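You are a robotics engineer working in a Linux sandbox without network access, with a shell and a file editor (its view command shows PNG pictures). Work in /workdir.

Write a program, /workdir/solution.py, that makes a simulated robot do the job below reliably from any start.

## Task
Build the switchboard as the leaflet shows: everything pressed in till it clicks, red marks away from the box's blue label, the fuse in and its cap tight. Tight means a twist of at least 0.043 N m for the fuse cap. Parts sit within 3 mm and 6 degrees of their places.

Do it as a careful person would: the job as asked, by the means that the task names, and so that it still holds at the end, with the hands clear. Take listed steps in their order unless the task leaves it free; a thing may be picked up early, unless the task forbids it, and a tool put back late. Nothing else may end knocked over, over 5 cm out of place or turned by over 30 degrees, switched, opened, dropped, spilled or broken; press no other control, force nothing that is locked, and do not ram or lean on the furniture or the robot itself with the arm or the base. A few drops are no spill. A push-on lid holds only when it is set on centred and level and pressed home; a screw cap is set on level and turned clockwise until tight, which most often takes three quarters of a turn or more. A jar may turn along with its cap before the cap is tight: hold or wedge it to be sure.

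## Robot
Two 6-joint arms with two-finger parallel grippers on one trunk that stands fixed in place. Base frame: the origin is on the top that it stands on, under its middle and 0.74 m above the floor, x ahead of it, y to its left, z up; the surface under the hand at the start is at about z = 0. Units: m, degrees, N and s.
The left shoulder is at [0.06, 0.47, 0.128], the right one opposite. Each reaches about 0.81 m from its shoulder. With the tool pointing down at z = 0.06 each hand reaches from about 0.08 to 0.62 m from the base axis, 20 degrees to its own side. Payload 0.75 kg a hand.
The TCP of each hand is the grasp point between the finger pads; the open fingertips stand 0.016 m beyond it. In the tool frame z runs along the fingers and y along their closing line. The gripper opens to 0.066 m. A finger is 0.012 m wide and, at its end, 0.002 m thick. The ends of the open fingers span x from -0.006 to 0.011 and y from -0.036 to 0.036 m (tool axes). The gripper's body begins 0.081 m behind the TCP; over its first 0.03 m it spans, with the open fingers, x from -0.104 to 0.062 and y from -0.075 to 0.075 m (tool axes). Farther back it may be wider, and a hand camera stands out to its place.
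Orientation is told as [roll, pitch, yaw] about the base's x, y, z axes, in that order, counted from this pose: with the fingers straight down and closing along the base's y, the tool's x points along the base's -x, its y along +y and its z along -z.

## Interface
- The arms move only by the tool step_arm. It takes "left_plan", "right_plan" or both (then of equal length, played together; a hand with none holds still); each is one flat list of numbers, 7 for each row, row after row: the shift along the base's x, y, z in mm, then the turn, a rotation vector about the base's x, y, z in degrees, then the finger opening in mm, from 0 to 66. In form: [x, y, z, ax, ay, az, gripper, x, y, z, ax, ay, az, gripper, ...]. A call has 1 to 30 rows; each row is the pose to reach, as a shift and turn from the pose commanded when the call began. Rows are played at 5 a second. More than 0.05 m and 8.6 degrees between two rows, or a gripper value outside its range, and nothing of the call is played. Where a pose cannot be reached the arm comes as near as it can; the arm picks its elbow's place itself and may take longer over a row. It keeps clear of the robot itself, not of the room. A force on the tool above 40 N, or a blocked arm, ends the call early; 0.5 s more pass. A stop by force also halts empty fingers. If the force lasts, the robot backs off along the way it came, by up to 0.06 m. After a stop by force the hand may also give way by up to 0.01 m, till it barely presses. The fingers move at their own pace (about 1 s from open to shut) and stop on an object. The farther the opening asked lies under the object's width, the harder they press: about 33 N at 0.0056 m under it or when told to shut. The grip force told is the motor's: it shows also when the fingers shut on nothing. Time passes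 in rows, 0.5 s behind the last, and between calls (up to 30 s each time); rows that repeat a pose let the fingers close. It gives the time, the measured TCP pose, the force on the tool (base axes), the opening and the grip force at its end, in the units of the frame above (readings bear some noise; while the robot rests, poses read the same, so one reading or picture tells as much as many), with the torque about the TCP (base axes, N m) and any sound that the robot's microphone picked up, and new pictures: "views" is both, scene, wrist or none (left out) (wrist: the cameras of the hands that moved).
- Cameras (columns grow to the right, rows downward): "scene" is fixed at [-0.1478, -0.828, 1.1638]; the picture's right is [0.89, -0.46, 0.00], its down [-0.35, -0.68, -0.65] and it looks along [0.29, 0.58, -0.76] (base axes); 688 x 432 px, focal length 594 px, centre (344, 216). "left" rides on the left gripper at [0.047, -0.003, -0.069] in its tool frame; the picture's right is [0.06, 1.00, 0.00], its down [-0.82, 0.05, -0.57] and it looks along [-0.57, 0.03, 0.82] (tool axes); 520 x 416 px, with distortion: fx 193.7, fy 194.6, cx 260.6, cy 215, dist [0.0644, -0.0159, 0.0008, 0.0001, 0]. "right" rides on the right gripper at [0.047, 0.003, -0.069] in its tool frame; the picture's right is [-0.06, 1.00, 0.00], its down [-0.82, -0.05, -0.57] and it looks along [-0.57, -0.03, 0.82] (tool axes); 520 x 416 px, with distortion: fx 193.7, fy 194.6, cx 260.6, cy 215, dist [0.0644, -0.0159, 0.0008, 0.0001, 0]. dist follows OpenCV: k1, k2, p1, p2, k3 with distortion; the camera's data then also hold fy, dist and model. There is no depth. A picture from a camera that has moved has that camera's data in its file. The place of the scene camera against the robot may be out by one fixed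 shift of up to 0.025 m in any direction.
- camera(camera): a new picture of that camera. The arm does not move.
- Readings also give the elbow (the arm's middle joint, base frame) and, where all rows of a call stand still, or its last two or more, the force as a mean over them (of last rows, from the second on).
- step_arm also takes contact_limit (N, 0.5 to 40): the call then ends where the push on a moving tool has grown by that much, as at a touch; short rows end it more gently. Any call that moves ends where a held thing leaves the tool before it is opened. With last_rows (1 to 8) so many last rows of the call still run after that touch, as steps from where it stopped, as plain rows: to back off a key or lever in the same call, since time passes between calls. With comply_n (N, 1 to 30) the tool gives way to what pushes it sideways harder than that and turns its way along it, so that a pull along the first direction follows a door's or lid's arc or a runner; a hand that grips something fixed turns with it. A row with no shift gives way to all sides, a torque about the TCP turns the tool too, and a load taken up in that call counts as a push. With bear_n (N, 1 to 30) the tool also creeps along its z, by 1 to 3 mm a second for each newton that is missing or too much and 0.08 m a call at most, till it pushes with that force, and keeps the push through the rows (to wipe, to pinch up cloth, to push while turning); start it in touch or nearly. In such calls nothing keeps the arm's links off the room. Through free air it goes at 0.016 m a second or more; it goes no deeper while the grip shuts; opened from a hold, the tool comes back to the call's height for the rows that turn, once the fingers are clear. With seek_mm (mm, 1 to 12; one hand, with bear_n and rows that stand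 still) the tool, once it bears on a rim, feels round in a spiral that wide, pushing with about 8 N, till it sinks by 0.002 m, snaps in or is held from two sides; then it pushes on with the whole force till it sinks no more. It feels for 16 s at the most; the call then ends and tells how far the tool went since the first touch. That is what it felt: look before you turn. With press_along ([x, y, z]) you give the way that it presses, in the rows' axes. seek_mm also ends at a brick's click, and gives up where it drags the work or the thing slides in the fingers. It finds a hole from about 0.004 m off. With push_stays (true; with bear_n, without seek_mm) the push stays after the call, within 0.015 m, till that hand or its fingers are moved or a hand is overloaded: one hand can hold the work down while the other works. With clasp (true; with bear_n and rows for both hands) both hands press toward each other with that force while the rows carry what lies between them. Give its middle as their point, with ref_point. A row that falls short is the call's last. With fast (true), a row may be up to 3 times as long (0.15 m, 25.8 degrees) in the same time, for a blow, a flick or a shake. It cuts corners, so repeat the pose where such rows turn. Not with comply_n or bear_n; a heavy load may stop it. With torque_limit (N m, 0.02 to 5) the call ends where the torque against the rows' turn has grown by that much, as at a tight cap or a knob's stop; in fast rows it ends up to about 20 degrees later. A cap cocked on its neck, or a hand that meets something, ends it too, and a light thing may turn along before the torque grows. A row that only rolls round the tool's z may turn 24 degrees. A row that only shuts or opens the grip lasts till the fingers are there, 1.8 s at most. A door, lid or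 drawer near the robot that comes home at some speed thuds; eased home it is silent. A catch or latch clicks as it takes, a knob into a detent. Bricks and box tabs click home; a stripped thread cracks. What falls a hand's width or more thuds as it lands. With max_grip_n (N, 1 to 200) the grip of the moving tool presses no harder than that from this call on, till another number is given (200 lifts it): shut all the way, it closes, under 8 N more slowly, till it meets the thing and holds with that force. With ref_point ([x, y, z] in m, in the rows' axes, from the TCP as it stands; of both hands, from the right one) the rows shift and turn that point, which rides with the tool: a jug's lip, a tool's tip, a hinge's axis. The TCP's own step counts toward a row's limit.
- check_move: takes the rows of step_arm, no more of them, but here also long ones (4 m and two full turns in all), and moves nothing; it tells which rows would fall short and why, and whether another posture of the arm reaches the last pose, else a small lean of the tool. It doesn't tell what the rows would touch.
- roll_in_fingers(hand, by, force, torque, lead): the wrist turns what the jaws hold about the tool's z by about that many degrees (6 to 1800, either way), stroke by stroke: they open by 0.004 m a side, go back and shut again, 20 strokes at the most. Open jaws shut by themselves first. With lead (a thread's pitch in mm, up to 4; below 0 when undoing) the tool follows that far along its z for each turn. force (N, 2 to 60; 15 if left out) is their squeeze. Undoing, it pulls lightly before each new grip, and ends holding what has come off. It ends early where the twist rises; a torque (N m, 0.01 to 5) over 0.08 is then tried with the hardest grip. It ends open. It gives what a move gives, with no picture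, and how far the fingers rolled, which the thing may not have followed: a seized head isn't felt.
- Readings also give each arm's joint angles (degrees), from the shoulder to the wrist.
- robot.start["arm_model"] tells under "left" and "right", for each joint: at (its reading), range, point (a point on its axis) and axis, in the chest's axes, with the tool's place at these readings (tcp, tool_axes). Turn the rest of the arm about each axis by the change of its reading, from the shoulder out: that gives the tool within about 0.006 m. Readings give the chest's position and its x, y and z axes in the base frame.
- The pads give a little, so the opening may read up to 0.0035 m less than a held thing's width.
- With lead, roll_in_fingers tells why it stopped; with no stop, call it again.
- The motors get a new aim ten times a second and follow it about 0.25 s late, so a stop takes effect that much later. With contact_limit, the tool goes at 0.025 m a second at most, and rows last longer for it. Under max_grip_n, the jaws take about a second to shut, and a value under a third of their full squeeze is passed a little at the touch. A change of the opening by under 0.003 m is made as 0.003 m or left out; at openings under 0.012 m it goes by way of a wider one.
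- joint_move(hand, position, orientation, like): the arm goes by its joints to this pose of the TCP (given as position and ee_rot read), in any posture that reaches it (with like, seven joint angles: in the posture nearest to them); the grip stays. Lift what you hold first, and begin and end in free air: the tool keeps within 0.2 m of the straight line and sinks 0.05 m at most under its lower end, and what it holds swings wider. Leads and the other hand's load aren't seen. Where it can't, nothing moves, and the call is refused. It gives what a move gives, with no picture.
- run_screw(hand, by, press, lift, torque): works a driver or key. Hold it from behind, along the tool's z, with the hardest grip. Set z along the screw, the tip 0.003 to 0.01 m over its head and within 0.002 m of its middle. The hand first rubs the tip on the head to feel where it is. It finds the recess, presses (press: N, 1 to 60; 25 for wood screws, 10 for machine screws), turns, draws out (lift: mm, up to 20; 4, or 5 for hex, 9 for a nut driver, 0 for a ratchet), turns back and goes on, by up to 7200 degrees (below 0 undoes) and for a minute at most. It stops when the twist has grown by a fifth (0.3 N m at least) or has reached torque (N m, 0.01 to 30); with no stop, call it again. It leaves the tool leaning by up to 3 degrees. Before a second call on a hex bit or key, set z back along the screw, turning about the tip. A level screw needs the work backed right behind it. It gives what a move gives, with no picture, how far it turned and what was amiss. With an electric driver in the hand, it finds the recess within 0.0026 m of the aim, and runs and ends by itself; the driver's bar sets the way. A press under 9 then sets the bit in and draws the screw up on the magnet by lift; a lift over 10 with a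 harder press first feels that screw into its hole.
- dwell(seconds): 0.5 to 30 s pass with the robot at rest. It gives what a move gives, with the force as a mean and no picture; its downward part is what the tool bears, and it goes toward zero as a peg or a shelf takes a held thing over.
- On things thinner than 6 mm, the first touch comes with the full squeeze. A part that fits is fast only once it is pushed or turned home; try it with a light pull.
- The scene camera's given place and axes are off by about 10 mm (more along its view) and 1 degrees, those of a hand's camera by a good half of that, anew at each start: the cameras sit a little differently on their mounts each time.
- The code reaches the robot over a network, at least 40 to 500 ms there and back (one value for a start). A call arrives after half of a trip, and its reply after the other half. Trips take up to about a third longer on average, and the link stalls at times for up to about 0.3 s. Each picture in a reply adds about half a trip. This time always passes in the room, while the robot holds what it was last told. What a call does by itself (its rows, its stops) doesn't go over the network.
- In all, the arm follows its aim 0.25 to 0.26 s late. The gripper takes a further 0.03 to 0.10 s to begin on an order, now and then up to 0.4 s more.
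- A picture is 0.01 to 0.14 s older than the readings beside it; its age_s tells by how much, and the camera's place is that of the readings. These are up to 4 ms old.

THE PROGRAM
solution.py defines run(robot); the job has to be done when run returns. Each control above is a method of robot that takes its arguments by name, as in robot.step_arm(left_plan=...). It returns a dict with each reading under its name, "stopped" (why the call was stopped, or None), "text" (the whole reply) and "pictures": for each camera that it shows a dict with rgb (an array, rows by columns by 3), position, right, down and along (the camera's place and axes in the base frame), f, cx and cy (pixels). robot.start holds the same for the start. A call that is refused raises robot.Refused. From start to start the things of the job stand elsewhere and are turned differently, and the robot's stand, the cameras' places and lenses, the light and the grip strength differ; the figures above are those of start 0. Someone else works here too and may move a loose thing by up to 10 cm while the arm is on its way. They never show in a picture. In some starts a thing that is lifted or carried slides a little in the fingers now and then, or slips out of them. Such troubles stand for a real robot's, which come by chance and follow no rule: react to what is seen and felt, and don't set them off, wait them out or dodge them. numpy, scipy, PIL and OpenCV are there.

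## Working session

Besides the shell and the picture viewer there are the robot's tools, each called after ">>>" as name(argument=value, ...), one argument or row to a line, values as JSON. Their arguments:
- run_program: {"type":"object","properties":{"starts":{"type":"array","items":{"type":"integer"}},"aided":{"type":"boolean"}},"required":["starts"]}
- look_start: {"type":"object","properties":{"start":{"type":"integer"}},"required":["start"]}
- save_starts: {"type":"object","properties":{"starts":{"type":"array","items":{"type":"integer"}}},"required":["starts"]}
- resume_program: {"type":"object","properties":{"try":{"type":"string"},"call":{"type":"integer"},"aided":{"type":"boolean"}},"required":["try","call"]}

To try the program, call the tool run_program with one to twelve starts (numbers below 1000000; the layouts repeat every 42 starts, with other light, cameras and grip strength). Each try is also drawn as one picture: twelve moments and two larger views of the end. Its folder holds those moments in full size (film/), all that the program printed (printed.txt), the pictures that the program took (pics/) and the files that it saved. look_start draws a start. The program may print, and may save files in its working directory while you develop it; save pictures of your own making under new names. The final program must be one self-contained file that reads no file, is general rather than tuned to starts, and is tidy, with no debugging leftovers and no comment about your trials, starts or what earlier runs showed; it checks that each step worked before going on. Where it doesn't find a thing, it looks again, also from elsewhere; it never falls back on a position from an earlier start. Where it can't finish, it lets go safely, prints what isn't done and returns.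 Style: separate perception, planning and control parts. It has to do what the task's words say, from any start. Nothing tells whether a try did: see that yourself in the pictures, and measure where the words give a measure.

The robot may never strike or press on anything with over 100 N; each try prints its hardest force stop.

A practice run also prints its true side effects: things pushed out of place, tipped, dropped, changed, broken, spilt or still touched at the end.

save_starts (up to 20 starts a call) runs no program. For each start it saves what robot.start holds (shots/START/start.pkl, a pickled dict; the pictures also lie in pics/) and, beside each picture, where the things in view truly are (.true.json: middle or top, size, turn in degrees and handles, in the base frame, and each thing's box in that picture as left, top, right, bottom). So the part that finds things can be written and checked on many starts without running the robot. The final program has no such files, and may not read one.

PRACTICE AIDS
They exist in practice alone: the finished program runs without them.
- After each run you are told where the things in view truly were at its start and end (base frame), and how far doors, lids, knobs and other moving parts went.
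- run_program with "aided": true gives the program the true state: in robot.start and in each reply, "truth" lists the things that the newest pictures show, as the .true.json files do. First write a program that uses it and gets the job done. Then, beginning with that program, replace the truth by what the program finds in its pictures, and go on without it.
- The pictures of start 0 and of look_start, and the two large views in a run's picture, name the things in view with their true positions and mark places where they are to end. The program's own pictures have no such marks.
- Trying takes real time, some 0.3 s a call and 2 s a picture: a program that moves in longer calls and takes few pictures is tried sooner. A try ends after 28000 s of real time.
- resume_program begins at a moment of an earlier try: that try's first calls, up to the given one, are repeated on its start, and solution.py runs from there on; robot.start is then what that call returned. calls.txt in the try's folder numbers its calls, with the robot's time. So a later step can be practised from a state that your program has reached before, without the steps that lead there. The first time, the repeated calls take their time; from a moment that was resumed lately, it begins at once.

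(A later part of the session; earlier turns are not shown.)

```bash
cd /workdir; cat src/50_control.py src/55_skills.py | tail -n +421; cat src/60_job.py
```

```text
                raise Trouble(f'no way was found to move the {kind}')
            if self.load is None:
                self.take(thing, carry)
            elif carry.final:
                goal, grip = inverse(world.pose_of(host)) @ carry.target, thing.pose
                self.travel(carry.hand, shift(HOVER * Z) @ self.hand_for(host, goal))
                self.look(carry.hand)
                if norm(untwist(inverse(grip) @ thing.pose)[3:]) < 8 * DEG:
                    return goal
            else:
                self.set_down(carry)
                if host is None and self.load is None and world.pose_of(thing)[2, 2] > 0.99:
                    return None
        raise Trouble(f'the {kind} could not be brought to its place')

    def misfit(self, host, pose):
        """How the load is off a pose in the host's frame."""
        return untwist(inverse(self.world.pose_of(host) @ pose) @ self.where(self.load.parent) @ self.load.pose)

    def align(self, host, pose):
        """Holds the load at a pose in the host's frame, going by the pictures."""
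        hand = self.load.parent
        for _ in range(4):
            self.glide(hand, self.hand_for(host, pose))
            before = self.misfit(host, pose)
            view = self.look_at_box(hand)
            if self.load.seen_in is None and self.load.kind != 'fuse':
                self.load.ever_fallen = True
                raise Trouble(f'the {self.load.kind} is not held as it should be')
            miss = self.misfit(host, pose)
            note('  align', miss / [1, 1, 1, DEG, DEG, DEG], (miss - before) / [1, 1, 1, DEG, DEG, DEG], self.load.seen_in is view)  #D
            if norm(miss[:2]) < 2.5 and norm(miss[3:]) < 1.5 * DEG:
                return

    def hover(self, hand, pose, tolerance):
        """Brings the hand over a pose as exactly as its joints allow."""
        for slack in (1, 1, 1, 1.3, 1.7, 2, 2.5, 3, 3.5, 4):
            miss = untwist(inverse(self.where(hand)) @ pose)
            if (norm((self.where(hand) - pose)[:2, 3]) < slack * tolerance and norm(miss[:3]) < 2 + slack
                    and norm(miss[3:]) < 0.6 * DEG * slack):
                note('   HOVER', slack) if slack > 1.5 else 0  #D
                return
            self.glide(hand, pose)
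        raise Trouble(f'the {hand} hand does not get to where it should')

    def insert(self, host, goal, entry, forces=(), lead_in=1.0):
        """Lets the load down into its place, whose mouth it meets so far above the goal, and tells how far above
        the goal it has come to rest. Where it is borne up at the mouth, it tries close by.

        Of the forces, the first two may be used at the mouth and the others farther in.
        """
        hand, clear = self.load.parent, entry + 1 + 3 * lead_in
        for hop in lead_in * HOPS:
            self.align(host, shift((clear + 1) * Z) @ goal)
            pose = self.hand_for(host, shift(hop) @ goal)
            self.hover(hand, shift(clear * Z) @ pose, 0.6)
            borne = self.lower(hand, pose)
            if borne > 1:
                self.bear(hand, pose, forces[:2], 1)
            note('  insert', hop, self.misfit(host, goal) / [1, 1, 1, DEG, DEG, DEG])  #D
            self.world.loosen(self.world.box, BOX_CREEP / 4)
            if self.misfit(host, goal)[2] < entry - 3.5:
                self.bear(hand, self.hand_for(host, goal @ shift(self.misfit(host, goal)[:3] * (1, 1, 0))), forces[2:], 1)
                self.world.loosen(self.world.box, BOX_CREEP)
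                if borne > 2.5:  # The load may then have given way in the fingers.
                    self.look(hand)
                miss = self.misfit(host, goal)
                note('  inserted', miss / [1, 1, 1, DEG, DEG, DEG])  #D
                if borne < 2.5 or norm(miss[:2]) < 2.5 and miss[2] < entry - (5.5 if norm(miss[3:]) < 6 * DEG else 17):
                    return miss[2]
            self.rise(hand, clear + 1 - self.misfit(host, goal)[2])
        raise Misfit(self.load, 'go into its place')

    def turn_cap(self, axis, steps, twists):
        """Turns the gripped cap clockwise about an upright axis by so many steps at most. Tells whether it is tight.

        That shows in the twist on the wrist, as against those felt before, or else in that the box turns along.
        """
        world, hand, arm = self.world, self.busy, self.arms[self.busy]
        start, joints, box_before, dragged = self.where(hand), arm.joints, world.box.pose, 0
        blur = 0.25 * norm(start[:2, 2])
        for angle in TURNING_STEP * np.arange(1, steps + 1):
            spin = shift(axis) @ planar(0, 0, -angle, -CAP_PITCH * angle / (2 * np.pi)) @ shift(-axis)
            before, joints = joints, world.joints_for(hand, spin @ start)
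            if not arm.press(joints, np.clip((joints - before) / DEG, -1, 1), -4 * Z):
                raise Trouble('the hand was stopped while it turned the cap')
            free_running = np.median([0.015] * 5 + twists)
            twists.append(arm.roll_torque)
            if twists[-1] - free_running < TIGHT / 2 - blur and not dragged:
                continue
            readings = [arm.roll_torque for _ in range(5) if arm.play([arm.command])]
            swing = np.r_[np.cross(Z, world.box.pose[:3, 3] - axis), Z] * 5 * DEG
            world.loosen(world.box, np.outer(swing, swing) + BOX_CREEP / 4)
            self.look(hand)
            along = -heading((inverse(box_before) @ world.box.pose)[:, 0])
            box_before, dragged = world.box.pose, (dragged + 1) * (along > 0.4 * TURNING_STEP)
            note('   twist', len(twists) * 8, np.mean(readings) - free_running, free_running, blur, 'box', along / DEG)  #D
            if np.mean(readings) - free_running > TIGHT + blur or dragged > 1:
                return True
        return False

    def grip_cap(self, host, grip, hand):
        """Grips the cap that sits on its neck. The jaws shut about the neck's axis, which centres a loose cap."""
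        world, arm = self.world, self.arms[hand]
        arm.jaws = CAP_OPENING
        self.travel(hand, shift(HOVER * Z) @ world.pose_of(host) @ grip)
        for height in (15, 0):
            self.look_at_box(hand)
            self.glide(hand, shift(height * Z) @ world.pose_of(host) @ grip)
        self.hover(hand, world.pose_of(host) @ grip, 0.6)
        arm.set_jaws(0)
        return 15 < arm.opening < 21

    def leave_cap(self):
        arm = self.arms[self.busy]
        arm.press(arm.joints, 0)
        arm.set_jaws(CAP_OPENING)
        self.rise(self.busy, 25)
        self.world.loosen(self.world.box, BOX_CREEP)

    def push_home(self, thing, spot, travel, forces):
        """Presses with the fingertips on a spot of a part that has so far to go, till it clicks."""
        world, clicks = self.world, self.clicks()
        hand, pose, opening = self.planner.poke(thing, spot, sorted(HANDS, key=lambda hand: hand != self.busy))
        self.arms[hand].jaws = opening
        if hand != self.busy or norm((self.where(hand) - pose)[:, 2]) > 0.1 or norm((self.where(hand) - pose)[:, 0]) > 0.1:
            self.travel(hand, shift(HOVER * Z) @ pose)
            before = world.pose_of(thing)
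            self.look_at_box(hand)
            pose = world.pose_of(thing) @ inverse(before) @ pose
        self.arms[hand].set_jaws(opening)
        self.glide(hand, shift(5 * Z) @ pose)
        self.hover(hand, shift(5 * Z) @ pose, 1)
        self.lower(hand, shift(-(travel + 3) * Z) @ pose, 4)
        if self.clicks() == clicks:
            self.bear(hand, pose, forces)
        self.rise(hand, 20)
        self.arms[hand].jaws = OPEN
        self.rise(hand, HOVER - 20)
        world.loosen(world.box, BOX_CREEP)

    def clicks(self):
        return sum(arm.clicks for arm in self.arms.values())

    def look_at(self, point, tried, facing=Z, distances=(150, 200, 260), without=(), lost=None):
        """Looks at a point from a place unlike those tried before; gives the picture, or None."""
        hands = HANDS if self.load is None else [self.load.parent]
        choices = itertools.islice(self.planner.viewpoints(point, facing, distances, tried, hands, without), 8)
        choice = next((choice for choice in choices if self.reachable(*choice, OPEN)), None)
        if choice is None:
            return None
        if self.load is None:
            self.arms[choice[0]].jaws = OPEN
        self.travel(*choice)
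        view = self.look(choice[0], 400, lost)
        tried.append(self.world.camera(view)[:3, 3])
        return view

    def inspect(self, thing, margin):
        """Looks at a part's face till its kind and the side of its mark are clear."""
        tried = []
        while thing in self.world.things and thing.certainty < margin and len(tried) < 3:
            pose = self.world.pose_of(thing)
            if not self.look_at(apply(pose, thing.shape.high * Z), tried, pose[:3, 2], without=[thing]):
                return
            note('  inspect', thing.kind, thing.kind_margin, thing.turn_margin)  #D

    def find_box(self):
        tried, box = [], self.world.box
        for _ in range(4):
            view = self.look_at(apply(box.pose, 60 * Z), tried, distances=(260, 300))
            if view and self.world.refind_box(view):
                return
        raise Trouble('the box is lost')

    def search_round(self, kind, found, place, views, count=3, distances=(200, 240)):
        """Looks at a place from several sides, and closer at what may be a part that lies tilted there."""
        for _ in range(2):
            tried = []
            for _ in range(count):
                view = self.look_at(place, tried, distances=distances, lost=kind)
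                views += [view] if view else []
                if found():
                    return True
            near = [view for view in views if norm(self.world.camera(view)[:3, 3] - place) < 330][-7:]
            pose = self.world.guess_fallen(near, kind, place, self.planner.relief.over_table) if len(tried) > 1 else None
            if pose is None:
                return False
            place, count, distances = apply(pose, SHAPES[kind].middle), 4, (130, 170)
        self.world.add_fallen(kind, pose, near[::-1])
        return found()

    def search(self, kind, found):
        """Looks where something was lost, on the box, at what is unexplained, and all over the table, till found() holds."""
        world, search_round = self.world, functools.partial(self.search_round, kind, found, views=[])
        note('  SEARCH', kind, world.last_loss, np.round([p for p in world.open_riddles() if self.planner.in_the_open(p)][:8]).tolist())  #D
        if world.last_loss is not None and search_round(world.last_loss, distances=(160, 190) if kind == 'fuse' else (240, 290)):
            return True
        for _ in range(2):
            last_seen = world.box.seen_in
            if search_round(apply(world.box.pose, PLATE_TOP * Z)):
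                return True
            if world.box.seen_in is not last_seen:
                break
            self.find_box()
        for azimuth, count in ((8, 3 if kind == 'fuse' else 1), (-8, 3)):
            for place in [place for place in world.open_riddles() if self.planner.in_the_open(place)][:8]:
                if search_round(place, count=count, distances=(150, 200, 260)):
                    return True
            for thing in world.standing():
                if thing.parent is None and thing.best_fit < 0.85:
                    world.remove(thing)
            for hand in HANDS:
                self.arms[hand].jaws = OPEN
                for pose in survey_poses(hand, azimuth):
                    self.travel(hand, pose)
                    self.look(hand, 400, kind)
                    if found():
                        return True
        return False

    def recover(self):
        """Gets the hand clear after a trouble, and stands its load on the table."""
        if self.busy and self.where(self.busy)[2, 3] < 90:
            self.rise(self.busy, 110 - self.where(self.busy)[2, 3])
        if self.load is not None:
            self.bring(self.load)

    def withdraw(self):
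        """Leaves the hands empty and clear of everything, as far as that can be done."""
        for move in (self.recover, self.recover, lambda: self.busy and self.travel(self.busy, PARKED[self.busy])):
            with contextlib.suppress(*self.troubles):
                move()
# ======================================================================================================
# The job
# ======================================================================================================

HALF_TURNS, ANY_TURN = (planar(0, 0, np.arange(0, 360, step) * DEG) for step in (180, 30))
PRESS_FORCES = (10, 15, 20, 24, 28, 32, 35, 35)
PRESS_SPOTS = {'switch': [(0, 0, 33.5)], 'fuse holder': [(0, 0, NECK_TOP)], 'pilot light': [(0, 0, 32)],
               'bell push': [(0, 0, 33.3)], 'regulator': [(0, -9, FACE_HEIGHT)], 'socket': [(0, 0, FACE_HEIGHT)],
               'frame': [(x, 0, 8) for x in (0, 30, -30)], 'knob': [(0, 0, KNOB_HEIGHT)]}
KIT = [kind for kind, _ in SLOTS] + ['frame', 'frame', 'knob', 'fuse', 'fuse cap']


class Job:
    """The leaflet's steps, each tried again where it goes wrong."""

    def __init__(self, robot):
        self.worker = Worker(robot)
        self.world, self.planner = self.worker.world, self.worker.planner
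        self.fitted, self.twists, self.earlier_clicks = {}, [], 0

    def candidates(self, kind):
        """The loose parts that lie on the box and may be of this kind, or else that seem to be, or else that may be."""
        parts = [thing for thing in self.world.things if kind in thing.kinds and thing not in self.fitted.values()
                 and (thing.kind == kind or thing.kind_margin < SURE)]
        in_the_way = [part for part in parts if part.fallen and apply(part.pose, part.shape.middle)[2] > 30]
        return in_the_way or [part for part in parts if part.kind == kind and part.kind_margin > SURE / 3] or parts

    def all_known(self, kind):
        """Whether the map holds as many parts with this kind's outline as the kit has."""
        kinds = LOOKALIKES[kind][0]
        return sum(thing.kind in kinds for thing in self.world.things) >= sum(other in kinds for other in KIT)

    def choose(self, kind):
        """A loose part that is surely of this kind."""
        worker = self.worker
        if not self.all_known(kind):
            worker.search(kind, lambda: self.all_known(kind))
        if not self.candidates(kind):
            for thing in self.world.things:
                if kind in thing.kinds and thing.parent is None:
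                    thing.forget_votes()
        for _ in range(20):
            if not self.candidates(kind) and not worker.search(kind, lambda: self.candidates(kind)):
                break
            part = min(self.candidates(kind), key=lambda part: (
                part.parent is None, part.failed_grips, -part.certainty, -(part.parent or part).best_fit))
            if part.certainty < SURE and part.parent is None:
                worker.inspect(part, SURE)
            if part.kind == kind and part.certainty > SURE / 2 and part in self.world.things:
                return part
            if part in self.world.things and (part.certainty < SURE / 2 or part.fallen):
                worker.bring(part)
        raise Missing(f'no {kind} was found')

    def settle(self, part, pose, doubt):
        """Finds how high a part sits in the box, which is thought to be at a pose. Tells whether it was seen."""
        worker, world = self.worker, self.world
        world.put(part, pose, spread((0.3, 0.3, doubt), 0.5), world.box)
        view = worker.look_at_box(worker.busy)
        if part.kind == 'fuse':
            return neck_is_plugged(view, world.in_camera(view, self.fitted[HOLDER]))
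        return world.measure(view, part)

    def leave(self, name, *guesses):
        """Lets go of the load in the box, and makes sure that it is there."""
        self.fitted[name] = self.worker.load
        self.worker.release(8)
        self.world.put(self.fitted[name], guesses[0][0], spread(1, 1), self.world.box)
        self.worker.rise(self.worker.busy, 25)
        self.verify(name, *guesses)

    def verify(self, name, *guesses):
        """Makes sure that a part is in the box, at one of these (pose, doubt) pairs."""
        part, tried = self.fitted[name], []
        while not any(self.settle(part, *guess) for guess in guesses):
            middle = apply(self.world.pose_of(part), part.shape.high * Z)
            if len(tried) > 2 or not self.worker.look_at(middle, tried, without=[part]):
                self.forget(name)

    def forget(self, name):
        part = self.fitted.pop(name)
        self.world.lose(part, self.world.pose_of(part)[:3, 3])
        raise Trouble(f'the {part.kind} is not where it was left')

    def fit_module(self, number):
        kind, seat = SLOTS[number]
        worker, world = self.worker, self.world
        if number not in self.fitted:
            part = self.choose(kind)
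            spins = HALF_TURNS[:part.shape.turns]
            goals = np.array([shift(height * Z) @ seat @ spin for height in (5, 9, 13) for spin in spins])
            goal = worker.bring(part, world.box, goals, np.repeat([0, 0.7, 2], len(spins)))
            stop = goal[2, 3] - seat[2, 3]
            height = worker.insert(world.box, goal, BODY_HEIGHT - stop, (10, 12, 14, 17, 20, 20))
            note('  let go at', height + stop)  #D
            self.leave(number, (shift(height * Z) @ goal, 4), (shift((1 - stop) * Z) @ goal, 1.5))
            note('  rest', mm(inverse(seat) @ part.pose))  #D
            if not world.face_is_right(part):
                del self.fitted[number]
                part.forget_votes()
                worker.bring(part)
                raise Trouble(f'what was taken for the {kind} has another face')
        self.press_home(number, seat @ planar(0, 0, np.pi * (self.fitted[number].pose[0, 0] < 0)))

    def clicked(self):
        return self.worker.clicks() > self.earlier_clicks

    def press_home(self, name, seat):
        """Presses a part till it clicks. Unless it does so, it counts as loose."""
        part = self.fitted[name]
        for spot in (3 * PRESS_SPOTS[part.kind])[:3]:
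            if not self.clicked():
                self.worker.push_home(part, spot, part.pose[2, 3] - seat[2, 3] + 1, PRESS_FORCES)
                seen = self.settle(part, seat, 1.5) or self.settle(part, shift(5 * Z) @ seat, 4)
                note('  pushed', part.kind, seen, self.clicked(), mm(inverse(seat) @ part.pose))  #D
        if not self.clicked():
            del self.fitted[name]
            raise Misfit(part, 'click')
        note('  SEATED', name, part.kind, self.clicked(), mm(inverse(seat) @ part.pose))  #D
        self.world.put(part, seat, spread(0.2, 0.3), self.world.box)

    def press_on(self, name, kind, host, seats, entry):
        """Sets a frame or the knob on and presses it home, in the grip or else with the fingertips."""
        worker, world = self.worker, self.world
        in_box = inverse(world.box.pose) @ world.pose_of(host)
        if name not in self.fitted:
            goal = worker.bring(self.choose(kind), host, seats, np.zeros(len(seats)))
            worker.insert(host, goal, entry, (8, 10), 1.3)
            if not self.clicked():
                worker.bear(worker.busy, worker.hand_for(host, goal), PRESS_FORCES)
            self.leave(name, (in_box @ goal, 1.5))
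        self.press_home(name, max(in_box @ seats, key=lambda seat: seat[:3, 0] @ self.fitted[name].pose[:3, 0]))

    def fit_frame(self, number):
        """A frame looks alike from both sides. One that has fallen and doesn't fit is taken to be upside down."""
        try:
            self.press_on(f'frame {number}', 'frame', self.world.box, FRAME_SEATS[number] @ HALF_TURNS, 9)
        except Misfit as misfit:
            frame = misfit.part
            if frame.ever_fallen:
                self.world.put(frame, frame.pose @ FRAME_OVER, IN_HAND, frame.parent)
            raise

    def fit_knob(self):
        self.press_on('knob', 'knob', self.fitted[REGULATOR], FACE_SEAT[None], SHAFT_TOP - FACE_HEIGHT)

    def fit_fuse(self):
        worker, world, holder = self.worker, self.world, self.fitted[HOLDER]
        if 'fuse' in self.fitted:
            self.verify('fuse', (holder.pose @ FUSE_SEAT, 1))
            return
        fuse, ends = self.choose('fuse'), np.array([np.eye(4), rigid(turn(np.pi * Y), 32 * Z)])
        goals = (shift(2 * Z) @ FUSE_SEAT @ ANY_TURN[:, None] @ ends).reshape(-1, 4, 4)
        goal = worker.bring(fuse, holder, goals, np.zeros(len(goals)))
        if goal[2, 2] < 0:
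            goal = goal @ ends[1]
            world.put(fuse, fuse.pose @ ends[1], IN_HAND, fuse.parent)
        worker.insert(holder, goal, NECK_TOP - goal[2, 3], lead_in=1.8)
        self.leave('fuse', (holder.pose @ FUSE_SEAT, 1))
        note('  SEATED fuse')  #D

    def plan_stroke(self, grips, hands):
        """The hand for a stroke of the cap, its first pose in the holder's frame, and the number of steps."""
        holder = self.fitted[HOLDER]
        inside = [self.fitted[name] for name in (HOLDER, 'fuse', 'cap') if name in self.fitted]
        hand, poses = self.planner.stroke(self.world.pose_of(holder) @ CAP_ON_NECK, grips, hands, inside)
        note('  stroke', hand, len(poses) * 8, poses[0][:3, 2])  #D
        return hand, CAP_ON_NECK @ poses[0], len(poses) - 1

    def seat_cap(self):
        """Sets the cap on its neck and keeps hold of it. Tells by how many steps it can be turned in that grip.

        A cap that is found on the neck isn't lifted, since the thread may have caught it.
        """
        worker, world, holder, cap = self.worker, self.world, self.fitted[HOLDER], self.choose('fuse cap')
        found, steps = inverse(world.pose_of(holder) @ CAP_ON_NECK) @ world.pose_of(cap), 0
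        if norm(found[:3, 3] / (5, 5, 8)) > 1 or found[2, 2] < 0.9:
            worker.bring(cap, holder, CAP_ON_NECK @ ANY_TURN, np.zeros(len(ANY_TURN)))
            hand, grip, steps = self.plan_stroke([inverse(cap.pose)], [cap.parent])
            goal = shift(-Z) @ grip @ cap.pose
            worker.travel(hand, shift(HOVER * Z) @ worker.hand_for(holder, goal))
            worker.look(hand)
            worker.insert(holder, goal, 13, lead_in=1.8)
        self.fitted['cap'], self.twists, worker.load = cap, [], None
        world.put(cap, holder.pose @ CAP_ON_NECK, spread(0.5, 1), world.box)
        return steps or self.regrip_cap()

    def regrip_cap(self):
        hand, grip, steps = self.plan_stroke(TURNING_GRIPS, HANDS)
        if not self.worker.grip_cap(self.fitted[HOLDER], grip, hand):
            self.worker.leave_cap()
            self.forget('cap')
        return steps

    def fit_cap(self):
        worker, holder, tight = self.worker, self.fitted[HOLDER], False
        while not tight:
            if len(self.twists) * TURNING_STEP > 6 * 2 * np.pi:
                raise Trouble('the cap does not get tight')
            steps = self.regrip_cap() if 'cap' in self.fitted else self.seat_cap()
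            try:
                tight = worker.turn_cap(self.world.pose_of(holder)[:3, 3], steps, self.twists)
            finally:
                worker.leave_cap()
        cap, seat = self.fitted['cap'], holder.pose @ FACE_SEAT
        self.verify('cap', (seat, 1.5))
        note('  SEATED cap', len(self.twists) * 8, mm(inverse(seat) @ cap.pose))  #D
        if cap.pose[2, 3] - seat[2, 3] > 1.2:
            raise Trouble('the cap is tight but stands proud')

    def persist(self, step):
        """Tries a step till it works. Gives None then, or else the last trouble."""
        self.earlier_clicks, tries, last = self.worker.clicks(), 12, None
        while tries > 0:
            try:
                if last:
                    self.worker.recover()
                step()
                return None
            except self.worker.troubles as trouble:
                note('TROUBLE', trouble)  #D
                last, tries = trouble, tries - (5 if isinstance(trouble, Missing) else 1)
        return last

    def steps(self):
        """The leaflet's steps, each with its name."""
        yield 'finding the parts', self.worker.survey
        for number, (kind, _) in enumerate(SLOTS):
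            yield f'module {number + 1} ({kind})', functools.partial(self.fit_module, number)
        for number in range(len(FRAME_SEATS)):
            yield f'cover frame {number + 1}', functools.partial(self.fit_frame, number)
        yield from (('knob', self.fit_knob), ('fuse', self.fit_fuse), ('fuse cap', self.fit_cap))

    def work(self, steps):
        """Takes the steps in their order, as far as they work, and leaves the hands clear."""
        for done, (_, step) in enumerate(steps):
            trouble = self.persist(step)
            if trouble:
                print(f'Stopped: {trouble}. Not done:', ', '.join(name for name, _ in steps[done:]))
                break
            checkpoint(str(len(steps) - done - 1), self)  #D
        self.worker.withdraw()


def run(robot):
    job = Job(robot)
    job.work(list(job.steps()))
```

```bash
cd /workdir; cat src/40_planning.py
```

```text
# ======================================================================================================
# Planning
# ======================================================================================================

HOVER, JAW_ROOM = 40.0, 14.0
LEAFLET_SLOPE = 1.42


class Grips:
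    """Ways to pinch a part: the tool's poses in the part's frame, the widths, and what speaks against each.

    A pinch is its middle, the closing line, the width, how far the tips reach past the middle, and its cost.
    Sheltered ones lie under an overhang, and can't be reached from the part's top.
    """

    def __init__(self, pinches, sheltered=()):
        poses, widths, costs = [], [], []
        for number, (middle, closing, width, depth, cost) in enumerate([*pinches, *sheltered]):
            first = X if abs(closing[2]) > 0.9 else -Z
            for across in (closing, -closing):
                along = turn(np.arange(48)[:, None] * 7.5 * DEG * across) @ first
                if number >= len(pinches):
                    along = along[along[:, 2] > -0.1]
                rotation = np.stack([np.cross(across, along), np.broadcast_to(across, along.shape), along], -1)
                poses += list(rigid(rotation, middle + depth * along) @ shift(-TIP))
                widths += [width] * len(along)
                costs += [cost] * len(along)
        self.poses, self.widths, self.costs = np.array(poses), np.array(widths), np.array(costs)


def module_grips(kind):
    half, top = SHAPES[kind].high[0], min(SHAPES[kind].high[2], 34)
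    pinches = [((0, 0, 26.5), Y, 45, 6, 0), ((0, 0, 26.5), X, 2 * half, 3.5, 1)]
    pinches += [((0, y, 26.5), X, 2 * half, 3.5, 5) for y in both(17)]
    if kind in WIDE:
        pinches += [((x, 0, 26.5), Y, 45, 5, 5) for x in both(17)]
    else:
        pinches += [((0, y, top / 2), Z, top, 5, 4 + abs(y) / 5) for y in (0, -14, 14)]
    return Grips(pinches, [((0, 0, 11), Y, 38.2, 6, 2)] + [((0, y, 9), X, 2 * half - 3.4, 3.5, 8) for y in both(11)])


def round_pinches(height, width, depth, cost=0):
    return [((0, 0, height), turn(angle * DEG * Z) @ X, width, depth, cost) for angle in range(0, 180, 15)]


GRIPS = {kind: module_grips(kind) for kind in NARROW + WIDE}
GRIPS.update({
    'frame': Grips([((x, 0, 4), Y, 58.6, depth, abs(x) / 20 + cost) for x in (0, -25, 25, -50, 50)
                    for depth, cost in ((2.6, 0), (1.5, 5), (-0.5, 9))]
                   + [((x, y, 4), Y, 6.4, 2, 14) for x in (0, -40, 40) for y in both(26.1)]
                   + [((x, 0, 4), X, 6.3, depth, cost) for x in both(70.85) for depth, cost in ((2, 14), (-1.5, 18))]),
    'knob': Grips(round_pinches(9, 24.8, 4.5) + round_pinches(8, 24.8, 1, 4)[::2]),
    'fuse cap': Grips(round_pinches(11, 18.3, 5) + round_pinches(9, 18.3, 1.5, 4)[::2]),
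    'fuse': Grips(round_pinches(26, 6, 2) + [((0, 0, z), Y, 6, -2, 4) for z in (6, 26)]
                  + [((0, y, 16), Z, 32, -1.5, 12 + abs(y)) for y in (0, -2, 2, -4, 4)])})
TURNING_GRIPS = Grips([((0, 0, 12), Y, 18.3, 5.5, 0)]).poses[np.r_[0:5, 44:48]]
TURNING_STEP = 8 * DEG

# Parts are pressed with the shut fingertips, a frame with a fingertip on each long rim.
TIP_POKES, RIM_POKES = Grips(round_pinches(0, 0, 0)), Grips([((0, 0, 0), Y, 51, 0, 0)])


def hand_outline():
    """Points on a hand, with how they spread as the jaws open, the room they want and the least they need."""
    points, spreads = [], []
    for back in (0, 5, 11, 19, 30, 44, 60, 78):
        for x in np.linspace(TIP_REAR[0] + EDGE_REAR[0] * back, TIP_FRONT[0] + EDGE_FRONT[0] * back, 2 + back // 25):
            for y in (0, JAW_ROOM / 2 + 2 + EDGE_FRONT[1] * back):
                points += [(x, side * y, TIP[2] - back) for side in both(1)]
                spreads += both(0.5)
    body = lattice(np.linspace(-104, 62, 9), np.linspace(-75, 75, 9), (-81, -115))
    rim = (np.abs(body[:, 0] + 21) > 82) | (np.abs(body[:, 1]) > 74)
    body = body[rim | ((body[:, 2] > -90) & (np.arange(len(body)) % 4 == 0))]
    points = np.concatenate([points, body, lattice([64], (-22, 0, 22), [-57]), rod(45, (-150, -190, -230), sides=8)])
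    spreads = np.pad(spreads, (0, len(points) - len(spreads)))
    back = np.minimum(TIP[2] - points[:, 2], 96)
    return points, spreads, 3.5 + 0.25 * back, 0.7 + 0.04 * back


OUTLINE, OUTLINE_SPREAD, ROOM_WANTED, ROOM_NEEDED = hand_outline()


def hand_points(poses, widths):
    """The outlines of hands at these poses, their jaws about things of these widths."""
    return apply(poses, OUTLINE) + (np.reshape(widths, (-1, 1)) * OUTLINE_SPREAD)[..., None] * poses[:, None, :3, 1]


def off_the_table(poses, widths, most=9):
    """Hand poses, raised as far as they need to be to keep clear of the table."""
    lack = (ROOM_NEEDED + 0.3 - hand_points(poses, widths)[..., 2]).max(1, initial=0)
    return shift(np.minimum(lack, most)[:, None] * Z) @ poses


class Relief:
    """How high the unknown things on the table may be, from the lines of sight that end on the bare table."""

    CELL, CORNER, SIZE = 8.0, np.array([-240.0, -840, 0]), (145, 211, 46)
    LEVELS = np.array([0, 8, 16, 28, 40, 56, 72, 96, 120, 152, 184, 224, 264, 304])

    def __init__(self):
        self.places = lattice(*[np.arange(count) for count in self.SIZE[:2]]) * self.CELL + self.CORNER[:2]
        self.heights = np.full(len(self.places), 330.0)
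        self.bare = np.zeros(len(self.places), bool)
        self.distances, self.sides, self.open = np.full(self.SIZE, 100.0), (-500, 500), np.ones(self.SIZE[:2], bool)

    def carve(self, view, camera):
        table = cv2.erode((view.labels == TABLE).astype(np.uint8), np.ones((4, 4), np.uint8)).astype(np.int8)
        near = norm(self.places - camera[:2, 3]) < 2.2 * camera[2, 3]
        for level in self.LEVELS[self.LEVELS < camera[2, 3] - 20]:
            cells = np.flatnonzero(near & (self.heights > level))
            points = np.c_[self.places[cells], np.full(len(cells), level)]
            steep = norm(points[:, :2] - camera[:2, 3]) < 3 * (camera[2, 3] - level)
            free = cells[steep & (view.label_at(apply(inverse(camera), points), table) == 1)]
            self.heights[free], self.bare[free] = level, self.bare[free] | (level == 0)

    def update(self, world):
        """Leaves out what is known by its shape, and what lies beside the table, and works out the distances."""
        flat, grid = np.pad(self.places, ((0, 0), (0, 1))), self.SIZE[:2]
        for thing in world.standing():
            pose = world.pose_of(thing)
            gaps = thing.shape.distance(apply(inverse(pose), flat + apply(pose, thing.shape.middle)[2] * Z))
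            self.heights[gaps < 20], self.bare[gaps < 8] = 0, True
        for middle, radius in FEET:
            self.heights[norm(self.places - middle) < radius + 25] = 0
        heights = ndimage.grey_opening(self.heights.reshape(grid), (2, 2))
        bare, ahead = ndimage.binary_opening(self.bare.reshape(grid)), self.places[:, 0].reshape(grid)
        covered = ~bare & (ndimage.uniform_filter1d(1.0 * bare, 15, axis=0, origin=-7) < 0.2) & (ahead > 400)
        foot = ndimage.median_filter(np.where(covered, ahead, np.inf).min(0), 5)
        heights = np.where(ahead >= foot, np.minimum(LEAFLET_SLOPE * (ahead - foot + self.CELL), 330), heights)
        sides = np.flatnonzero(bare.sum(0) > 25)
        self.sides = sides[[0, -1]] * self.CELL + self.CORNER[1]
        heights[:, :sides[0] + 3] = heights[:, sides[-1] - 2:] = heights[ahead < FEET[1][0][0]] = 0
        solid = np.arange(self.SIZE[2]) * self.CELL < heights[..., None]
        self.distances = ndimage.distance_transform_edt(~solid) * self.CELL
        table = ndimage.binary_opening(bare & (ahead < foot), np.ones((4, 4)))
        self.open = ndimage.binary_erosion(ndimage.binary_closing(table, np.ones((8, 8))), np.ones((5, 5)))

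    def cells(self, points):
        cells = np.clip(np.rint((points - self.CORNER) / self.CELL).astype(int), 0, np.array(self.SIZE) - 1)
        return cells[..., 0], cells[..., 1], cells[..., 2]

    def distance(self, points):
        return self.distances[self.cells(points)]

    def over_table(self, points):
        """Whether points are over the table's open part, where nothing but the job's things has been."""
        return self.open[self.cells(points)[:2]]


class Carry:
    """One carry of a part: with which hand and grip, and to where."""

    def __init__(self, hand, grip, width, target, final, cost):
        self.hand, self.grip, self.width, self.target, self.final, self.cost = hand, grip, width, target, final, cost


class Planner:
    """Chooses grips, places to set things down, viewpoints, and the ways between."""

    def __init__(self, world):
        self.world, self.relief = world, Relief()

    def gaps(self, points, without=(), horizon=30):
        """How far points are from the things and the robot's own posts, up to a horizon."""
        flat = points.reshape(-1, 3)
        gaps = np.minimum(self.relief.distance(flat), horizon)
        x, y, z = np.array(flat.T, np.float32)
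        for middle, radius in POSTS:
            near = np.flatnonzero((x < middle[0] + radius + horizon) & (np.abs(y - middle[1]) < radius + horizon))
            gaps[near] = np.minimum(gaps[near], norm(flat[near, :2] - middle) - radius)
        low = np.flatnonzero(z < 80 + horizon)
        x, y, z = x[low], y[low], z[low]
        for shape, pose in FOOTINGS:
            near = low[(x < pose[0, 3] + shape.high[0] + horizon) & (np.abs(y - pose[1, 3]) < shape.high[1] + horizon)]
            gaps[near] = np.minimum(gaps[near], shape.gap(flat[near] - pose[:3, 3]))
        for thing in self.world.standing():
            if thing not in without:
                pose = self.world.pose_of(thing)
                corners = apply(pose, thing.shape.corners)
                least, most = (corners.min(0) - horizon).tolist(), (corners.max(0) + horizon).tolist()
                near = low[(x > least[0]) & (x < most[0]) & (y > least[1]) & (y < most[1]) & (z < most[2])]
                local = apply(inverse(pose), flat[near])
                distance = thing.shape.distance(local)
                if thing.parent is not None:
                    distance[distance < 4] = np.maximum(distance[distance < 4], thing.shape.gap(local[distance < 4]).clip(max=4))
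                gaps[near] = np.minimum(gaps[near], distance)
        return gaps.reshape(points.shape[:-1])

    def crowding(self, poses, widths, without=()):
        """For hand poses, how much room is lacking: 0 with all that is wanted, 1 with just what is needed."""
        points = hand_points(poses, widths)
        crowding = ((ROOM_WANTED - points[..., 2]) / (ROOM_WANTED - ROOM_NEEDED)).max(1, initial=0)
        fit = crowding <= 1
        lack = (ROOM_WANTED - self.gaps(points[fit], without)) / (ROOM_WANTED - ROOM_NEEDED)
        crowding[fit] = np.maximum(crowding[fit], lack.max(1, initial=0))
        return crowding

    def room_cost(self, poses, widths, without=()):
        crowding = self.crowding(poses, widths, without)
        return np.where(crowding > 1, np.inf, 5 * crowding ** 2)

    def strain(self, hand, poses):
        """How near poses are to the joints' stops, the end of the arm's reach and the straight wrist; 1 is too near."""
        joints = self.world.joints_for(hand, poses) / DEG
        spare = np.minimum(joints - JOINT_RANGE[:, 0] / DEG, JOINT_RANGE[:, 1] / DEG - joints).min(-1)
        return np.stack([(18 - spare) / 13, (50 - joints[..., 2]) / 26, (35 - joints[..., 4]) / 22]).clip(0)

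    def posture_cost(self, hand, poses):
        strain = self.strain(hand, poses)
        return np.where(strain.max(0) > 1, np.inf, 3 * (strain ** 2).sum(0))

    def in_the_open(self, place):
        """Whether a place is on our side of the table, and clear of everything tall."""
        return self.relief.sides[0] < place[1] < SHOULDER['left'][1] + 30 and self.relief.distance(place + 70 * Z) > 24

    def staging_places(self, thing):
        """Free spots on the table, spread over each arm's side and the ground that both can reach."""
        spots = lattice(np.arange(120, 521, 20), np.arange(-500, 501, 20), [12])
        room = np.min([self.gaps(spots, [thing], 90), *((spots[:, 1:2] - self.relief.sides) * (1, -1) - 40).T], 0)
        reach = np.array([norm(spots[:, :2] - SHOULDER[hand][:2]) for hand in HANDS])
        chosen = []
        for wish, count in ((-np.maximum(reach.max(0) - 560, 0), 8), (-np.abs(reach[0] - 380) / 4, 6),
                            (-np.abs(reach[1] - 380) / 4, 6)):
            worth = np.where(room > 25, room + 0.6 * wish, -np.inf)
            for _ in range(count):
                for spot in chosen:
                    worth[norm(spots - spot) < 50] = -np.inf
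                if np.isfinite(worth.max()):
                    chosen.append(spots[worth.argmax()])
        return chosen

    def staging_poses(self, thing):
        """Groups of poses to set a part down in: upright, or as it rests now, or on the way between."""
        rests = thing.shape.rests
        up = -thing.pose[2, :3] if thing.parent in HANDS else self.world.pose_of(thing)[2, :3]
        if thing.kind == 'knob':
            level = thing.pose[1, :3] if thing.parent in HANDS else np.cross(Z, up)
            rests = [rests[0], rests[1] @ planar(0, 0, round(-3 - heading(level) / (30 * DEG)) * 30 * DEG), rests[2]]
        now = np.argmax([rest[2, :3] @ up for rest in rests])
        useful = {0, now, *((1, 2) if now == 5 or thing.parent in HANDS else (1,) if now == 2 and len(rests) == 3 else ())}
        useful &= set(range(len(rests)))
        if thing.kind == 'fuse':
            useful = [1]
        yaws = np.arange(0, 360, 30) * DEG
        return [planar(x, y, yaws) @ rests[k] for x, y, _ in self.staging_places(thing) for k in useful]

    def next_carry(self, thing, goals, goal_costs, allowed, width=None, host=None):
        """The first of the cheapest series of carries that brings a part to one of the goals, or None.

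        Without goals it is to stand upright anywhere. A held part, of this width, keeps its grip for now.
        """
        grips, held = GRIPS[thing.kind], thing.parent in HANDS
        tools, widths, grip_costs = grips.poses, grips.widths, grips.costs
        if held:
            tools, widths = np.concatenate([tools, [inverse(thing.pose)]]), np.r_[widths, width]
            grip_costs = np.r_[grip_costs, np.inf]
        groups = [np.eye(4)[None] if held else self.world.pose_of(thing)[None], np.reshape(goals, (-1, 4, 4))]
        groups += self.staging_poses(thing)
        places, group = np.concatenate(groups), np.repeat(np.arange(len(groups)), [len(g) for g in groups])
        lean = np.arccos(np.clip(-places[:, 2, :3] @ tools[:, :3, 2].T, -1, 1))
        level = np.abs(places[:, 2, :3] @ tools[:, :3, 1].T) < np.where(np.isfinite(grip_costs) & (group > 0)[:, None], 0.15, 0.6)
        place, tool = np.nonzero((lean < 56 * DEG) & level & (group >= held)[:, None])
        poses = places[place] @ tools[tool]
        cost = np.full((len(places), 2, len(tools)), np.inf, np.float32)
        for side, hand in enumerate(HANDS):
            within = norm(poses[:, :3, 3] - HAND_LENGTH * poses[:, :3, 2] - SHOULDER[hand]) < 625
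            cost[place[within], side, tool[within]] = (
                self.posture_cost(hand, shift(HOVER * Z) @ poses[within])
                + (lean[place, tool] / DEG / np.where(group[place] == 1, 13, 45))[within] ** 2)
        ends = np.full(len(places), np.inf)
        ends[group == 1] = goal_costs
        if not len(goals):
            ends[(group > 1) & (places[:, 2, 2] > 0.99)] = 0
        checked, asked = set(), set()
        while True:
            steps, total = self._cheapest_carries(cost, ends, grip_costs, HANDS.index(thing.parent) if held else None)
            if not steps:
                return None
            unchecked = {group[index] for index, _, _ in steps} - checked
            for number in unchecked:
                members = np.flatnonzero(group == number)
                index, tool = np.nonzero(np.isfinite(cost[members]).any(1))
                poses, as_held = places[members[index]] @ tools[tool], np.isinf(grip_costs[tool])
                poses[as_held] = off_the_table(poses[as_held], widths[tool][as_held])
                cost[members[index], :, tool] += self.room_cost(poses, widths[tool], [thing, host])[:, None]
                if number > 1:
                    points = apply(places[members], thing.shape.points[::6])
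                    room = self.gaps(points, [thing]).min(1)
                    cost[members] += np.where(room < 8, np.inf, (np.maximum(30 - room, 0) / 12) ** 2)[:, None, None]
            checked |= unchecked
            if unchecked:
                continue
            for index, side, tool in set(steps) - asked:
                asked.add((index, side, tool))
                if not allowed(HANDS[side], places[index] @ tools[tool], widths[tool]):
                    cost[index, side, tool] = np.inf
            if all(np.isfinite(cost[step]) for step in steps):
                index, side, tool = steps[0 if held else 1]
                note('  plan', thing.kind, total, [(HANDS[s][0], int(group[i]), int(lean[i, t] / DEG), round(float(cost[i, s, t]), 1)) for i, s, t in steps], len(checked), len(asked))  #D
                return Carry(HANDS[side], tools[tool], widths[tool], places[index], group[index] == 1, total)

    @staticmethod
    def _cheapest_carries(cost, ends, grip_costs, holder):
        """The takings and settings down, as (place, hand, grip), of the best way from place 0 or from a hand."""
        stages, to_go = [], ends
        for _ in range(4):
            arrive = cost + to_go[:, None, None].astype(np.float32)
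            onward = arrive.min(0)
            stages.append((to_go, arrive.argmin(0), onward + grip_costs + 6))
            better = np.minimum(ends, (cost + stages[-1][2].astype(np.float32)).min((1, 2)))
            if np.allclose(better, to_go):
                break
            to_go = better
        _, target, onward = stages[-1]
        if holder is None:
            steps, place, total = [], 0, (cost[0] + onward).min()
        else:
            place = target[holder, -1]
            steps, total = [(place, holder, cost.shape[2] - 1)], cost[place, holder, -1] + stages[-1][0][place]
            stages.pop()
        if not np.isfinite(total):
            return [], total
        for _, target, onward in stages[::-1]:
            if np.isinf(ends[place]):
                side, tool = np.unravel_index((cost[place] + onward).argmin(), onward.shape)
                steps += [(place, side, tool), (target[side, tool], side, tool)]
                place = target[side, tool]
        return steps, total

    def laying_pose(self, thing, width):
        """Where the hand, pointing down, can let its load down on the table just as it hangs."""
        height = max(-apply(rigid(DOWN) @ thing.pose, thing.shape.corners)[:, 2].min(), TIP[2] + 2)
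        yaws = np.arange(0, 360, 30) * DEG
        poses = np.concatenate([planar(x, y, yaws, height) for x, y, _ in self.staging_places(thing)]) @ rigid(DOWN)
        return poses[(self.posture_cost(thing.parent, shift(HOVER * Z) @ poses) + 9 * self.crowding(poses, width)).argmin()]

    def poke(self, thing, spot, hands):
        """The hand, pose and opening with which the fingertips bear best on a spot of a part in the box."""
        pokes = RIM_POKES if thing.kind == 'frame' else TIP_POKES
        poses, opening = self.world.pose_of(thing) @ shift(spot) @ pokes.poses[pokes.poses[:, 2, 2] < -0.7], pokes.widths[0]
        contents = [other for other in self.world.things if other.parent is self.world.box]
        cost = (angle_between(poses[:, :3, 2], -Z) / (12 * DEG)) ** 2 + self.room_cost(poses, opening - JAW_ROOM, contents)
        costs = np.array([cost + self.posture_cost(hand, shift(HOVER * Z) @ poses) + 2 * (hand != hands[0]) for hand in hands])
        side, best = np.unravel_index(costs.argmin(), costs.shape)
        if np.isinf(costs.min()):
            raise Trouble(f'the {thing.kind} is out of reach for pressing')
        return hands[side], poses[best], opening

    def stroke(self, seat, grips, hands, without):
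        """The hand, and its poses in a seat's frame, for a long and upright clockwise turn about the seat's axis."""
        spins, options = planar(0, 0, -np.arange(0, 2 * np.pi - 1e-6, TURNING_STEP)), []
        for hand, grip in itertools.product(hands, grips):
            poses = seat @ spins @ grip
            free = self.posture_cost(hand, shift(HOVER * Z) @ poses) + self.room_cost(poses, 18, without) < 7
            counts = [np.r_[np.roll(free, -first), False].argmin() for first in range(len(free))]
            if max(counts) > 1:
                cost = (angle_between(grip[:3, 2], -Z) / (10 * DEG)) ** 2 + 40 / (max(counts) - 1)
                options.append((cost, hand, np.roll(spins, -np.argmax(counts), 0)[:max(counts)] @ grip))
        if not options:
            raise Trouble('there is no room to turn the cap')
        return min(options, key=lambda option: option[0])[1:]

    def viewpoints(self, point, facing=Z, distances=(150, 200, 260), tried=(), hands=HANDS, without=()):
        """Hands and poses from which a point is seen squarely to a face and unlike before, the best first."""
        azimuth, height, distance, aside = lattice(np.arange(0, 360, 15) * DEG, np.array([30, 42, 55, 70, 85]) * DEG,
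                                                   distances, np.array([0, 15, 28]) * DEG).T
        toward = np.c_[np.cos(azimuth) * np.cos(height), np.sin(azimuth) * np.cos(height), np.sin(height)]
        right = np.c_[-np.sin(azimuth), np.cos(azimuth), 0 * azimuth]
        along = (turn(-aside[:, None] * right) @ -toward[..., None])[..., 0]
        cameras = rigid(np.stack([right, np.cross(along, right), along], -1), point + distance[:, None] * toward)
        cost = aside - 3 * np.log(np.maximum(toward @ facing - 0.15, 1e-4) * (150 / distance) ** 2)
        for before in tried:
            cost += 6 * np.maximum(1 - norm(cameras[:, :3, 3] - before) / 90, 0)
        scene = [(thing.shape, shift(-point) @ self.world.pose_of(thing)) for thing in self.world.standing() if thing not in without]
        cost += 8 * np.isfinite(render(scene, toward)[0])
        options = []
        for hand in hands:
            poses = cameras @ inverse(self.world.mounts[hand])
            total = cost + self.posture_cost(hand, poses)
            best = np.argsort(total)[:300]
            total = total[best] + 2 * self.room_cost(shift(-15 * Z) @ poses[best], OPEN - JAW_ROOM)
            options += [(worth, hand, pose) for worth, pose in zip(total, poses[best]) if worth < 18]
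        options.sort(key=lambda option: option[0])
        while options:
            _, hand, pose = options[0]
            yield hand, pose
            options = [option for option in options if option[1] != hand or norm(option[2][:3, 3] - pose[:3, 3]) > 45]

    def routes(self, hand, joints, goal, width, load=None):
        """Paths of joint angles to a pose, straight or over a higher or nearer way, the clearest first."""
        world, options = self.world, []
        start, end = world.hand_pose(hand, joints), world.joints_for(hand, goal)
        for height, reach in ((0, 700), (100, 595), (150, 590), (220, 570), (220, 440), (300, 540), (300, 420)):
            corners = [joints, end]
            if height:
                corners[1:1] = [within_range(world.joints_for(hand, raised(hand, pose, height, reach))) for pose in (start, goal)]
            path = np.concatenate([joint_steps(a, b) for a, b in zip(corners, corners[1:])])
            poses = np.array([world.hand_pose(hand, angles) for angles in path])
            crowding = self.crowding(poses, width)
            low = apply(poses, TIP[None])
            if load is not None:
                low = apply(poses @ load.pose, load.shape.points[::10])
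            gaps = np.minimum(self.gaps(low), low[..., 2]).min(1)
            crowding = np.maximum(crowding, (28 - gaps) / 22)
            options.append((len(path) / 30 + (crowding ** 2).sum() + 50 * np.maximum(crowding - 0.9, 0).sum(), path))
        note('  route', [round(float(o[0]), 1) for o in options]) if min(o[0] for o in options) > 5 else 0  #D
        options.sort(key=lambda option: option[0])
        return [path for cost, path in options if cost < 2 * options[0][0] + 25]


POSTS = [(FEET[0][0], 40)] + [(SHOULDER[hand][:2], 70) for hand in HANDS]


def raised(hand, pose, height, reach):
    """A pose lifted to a height, and drawn in till the wrist is within a reach of the shoulder."""
    pose = shift(max(height - pose[2, 3], 0) * Z) @ pose
    wrist = pose[:3, 3] - HAND_LENGTH * pose[:3, 2] - SHOULDER[hand]
    allowed = np.sqrt(max(reach ** 2 - wrist[2] ** 2, 200 ** 2))
    return shift(min(allowed / norm(wrist[:2]) - 1, 0) * wrist * (1, 1, 0)) @ pose


def way_out(thing, pose):
    """The way by which a hand at this pose leaves a part: upward, but along the fingers where they reach into a frame."""
    return -pose[:3, 2] if thing.kind == 'frame' else Z


def within_range(joints):
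    return np.clip(joints, JOINT_RANGE[:, 0] + 5 * DEG, JOINT_RANGE[:, 1] - 5 * DEG)


def near_the_body(poses):
    return min((norm(poses[..., :2, 3] - middle) - radius).min() for middle, radius in POSTS) < 170


def joint_steps(first, last):
    count = int((np.abs(last - first) / (np.array([3, 3, 4, 7, 5, 7]) * DEG)).max()) + 1
    return first + (last - first) * np.arange(1, count + 1)[:, None] / count


def radial_pose(hand, azimuth, reach, height, lean=0):
    """The hand pointing down, its camera toward the shoulder. The azimuth counts toward the other arm."""
    return (shift(SHOULDER[hand] * (1, 1, 0)) @ planar(0, 0, -SIDE[hand] * azimuth * DEG)
            @ rigid(turn(-lean * DEG * Y) @ DOWN, (reach, 0, height)))


def survey_poses(hand, aside=0):
    outer = hand == 'right'
    for reach, height, lean, azimuths in ((200, 270, -20, (-25, 35, 95)[not outer:]), (300, 270, 0, (85, 50, 15, -20)[:3 + outer]),
                                          (410, 250, 0, (-25, 5, 40, 75)[not outer:]), (470, 240, 20, (62, 40, 17, -5)[:3 + outer])):
        for azimuth in azimuths:
            yield radial_pose(hand, azimuth + aside, reach, height, lean)
```

```bash
cd /workdir; cat dev/sum.sh; cat dev/lg.py; cat dev/devtail.py; grep -l "frame slipped" runs/04[2-4]_*/notes.txt runs/05[5-7]_*/notes.txt
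```

```text
#!/bin/bash
cd /workdir; for d in runs/$1_*; do echo "== $d"; grep -E "TROUBLE|WIDE|CRASH|SEARCH|SLID|gone|stop |SEATED (cap|knob)|refind|route|cpu|check " $d/notes.txt | cut -c1-${2:-150}; echo "hops: $(grep -c '  insert \[' $d/notes.txt) fails: $(grep -c 'False score' $d/notes.txt)"; done; date
import pickle,sys,numpy as np
np.set_printoptions(precision=1,suppress=True,linewidth=220)
L=pickle.load(open(f'/workdir/runs/{sys.argv[1]}/log.pkl','rb'))
for i in range(int(sys.argv[2]),int(sys.argv[3])):
    n,kw,r=L[i]
    if n!='step_arm': print(i,n,r['text'][:100]); continue
    h='left' if 'left_plan' in kw else 'right'
    p=np.reshape(kw[h+'_plan'],(-1,7))
    print(i,h[0],len(p),p[-1],np.array(r[h+'_position'])*1000,r[h+'_wrist_force'],np.delete(np.array(r[h+'_joint angles']),2), (r['stopped'] or '')[:30])
# ---------------- development only ----------------
import pickle, time as _time, os as _os, traceback as _tb
np.set_printoptions(suppress=True, linewidth=200, precision=2)
cv2.setNumThreads(1)
_LOG = []
_T0 = _time.process_time()
def note(*a):
    with open('notes.txt', 'a') as f: print(f'[{DEV.n} p{DEV.pics}]', *[f'{x:.2f}' if isinstance(x, (float, np.floating)) else x for x in a], file=f)
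def extra(r):
    return ' | '.join(l for l in r['text'].split('\n') if not l.startswith(('left_', 'right_', 'chest', 'time_s', 'left joints', 'right joints')))[:400]
class DEV:
    n = 0; pics = 0; truth = []
class Tap:
    def __init__(s, robot):
        s._r = robot; s.start = robot.start; s.Refused = robot.Refused; DEV.truth = robot.start.get('truth', [])
        _LOG.append(('start', {}, s._slim(robot.start)))
    def _slim(s, r):
        r = dict(r)
        if r.get('pictures'): r['pictures'] = {k: {**v, 'rgb': cv2.imencode('.png', np.ascontiguousarray(v['rgb']), [cv2.IMWRITE_PNG_COMPRESSION, 1])[1]} for k, v in r['pictures'].items()}
        return r
    def __getattr__(s, name):
        def call(**kw):
            r = getattr(s._r, name)(**kw); DEV.n += 1; DEV.pics += len(r.get('pictures') or {})
            if 'truth' in r and r.get('pictures'): DEV.truth = r['truth']
            _LOG.append((name, kw, s._slim(r))); return r
        return call
import sys as _sys, types as _types
def mm(T): return untwist(T)/[1,1,1,DEG,DEG,DEG]
def _register():
    m = _types.ModuleType('solmod'); _sys.modules['solmod'] = m
    for k, v in list(globals().items()):
        if isinstance(v, type) and v.__module__ in (__name__, 'solmod', 'builtins') and k[0].isupper():
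            try: v.__module__ = 'solmod'; setattr(m, k, v)
            except TypeError: pass
class _P(pickle.Pickler):
    def persistent_id(s, o): return 'robot' if isinstance(o, Tap) else 'view' if isinstance(o, View) else None
def checkpoint(name, state):
    state.worker.troubles, keep = None, state.worker.troubles
    try: _checkpoint(name, state)
    finally: state.worker.troubles = keep
def _checkpoint(name, state):
    _register(); note('CHECKPOINT', name, 'call', DEV.n)
    with open(f'cp_{name}.pkl', 'wb') as f: _P(f).dump((DEV.n, state))
def restore(path, robot):
    _register()
    class U(pickle.Unpickler):
        def persistent_load(s, p): return robot if p == 'robot' else None
    DEV.n, state = U(open(path, 'rb')).load(); return state
_run = run
def run(robot):
    try: _run(Tap(robot))
    except Exception: note('CRASH', _tb.format_exc()); print(_tb.format_exc()[-900:])
    finally:
        note('cpu', _time.process_time() - _T0); pickle.dump(_LOG, open('log.pkl', 'wb'))
VERBOSE = False
def fallen_case(world, views, kind):
    _register()
    class P(pickle.Pickler):
        def persistent_id(s, o): return 'view' if isinstance(o, View) and not any(o is v for v in views) else None
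    with open(f'fallen_{DEV.n}.pkl', 'wb') as f: P(f).dump((DEV.truth, (world, views, kind)))
runs/042_start303/notes.txt
runs/042_start305/notes.txt
runs/042_start311/notes.txt
runs/043_start315/notes.txt
runs/043_start323/notes.txt
runs/044_start329/notes.txt
runs/044_start332/notes.txt
runs/044_start334/notes.txt
runs/056_start365/notes.txt
runs/056_start368/notes.txt
runs/057_start371/notes.txt
runs/057_start378/notes.txt
```

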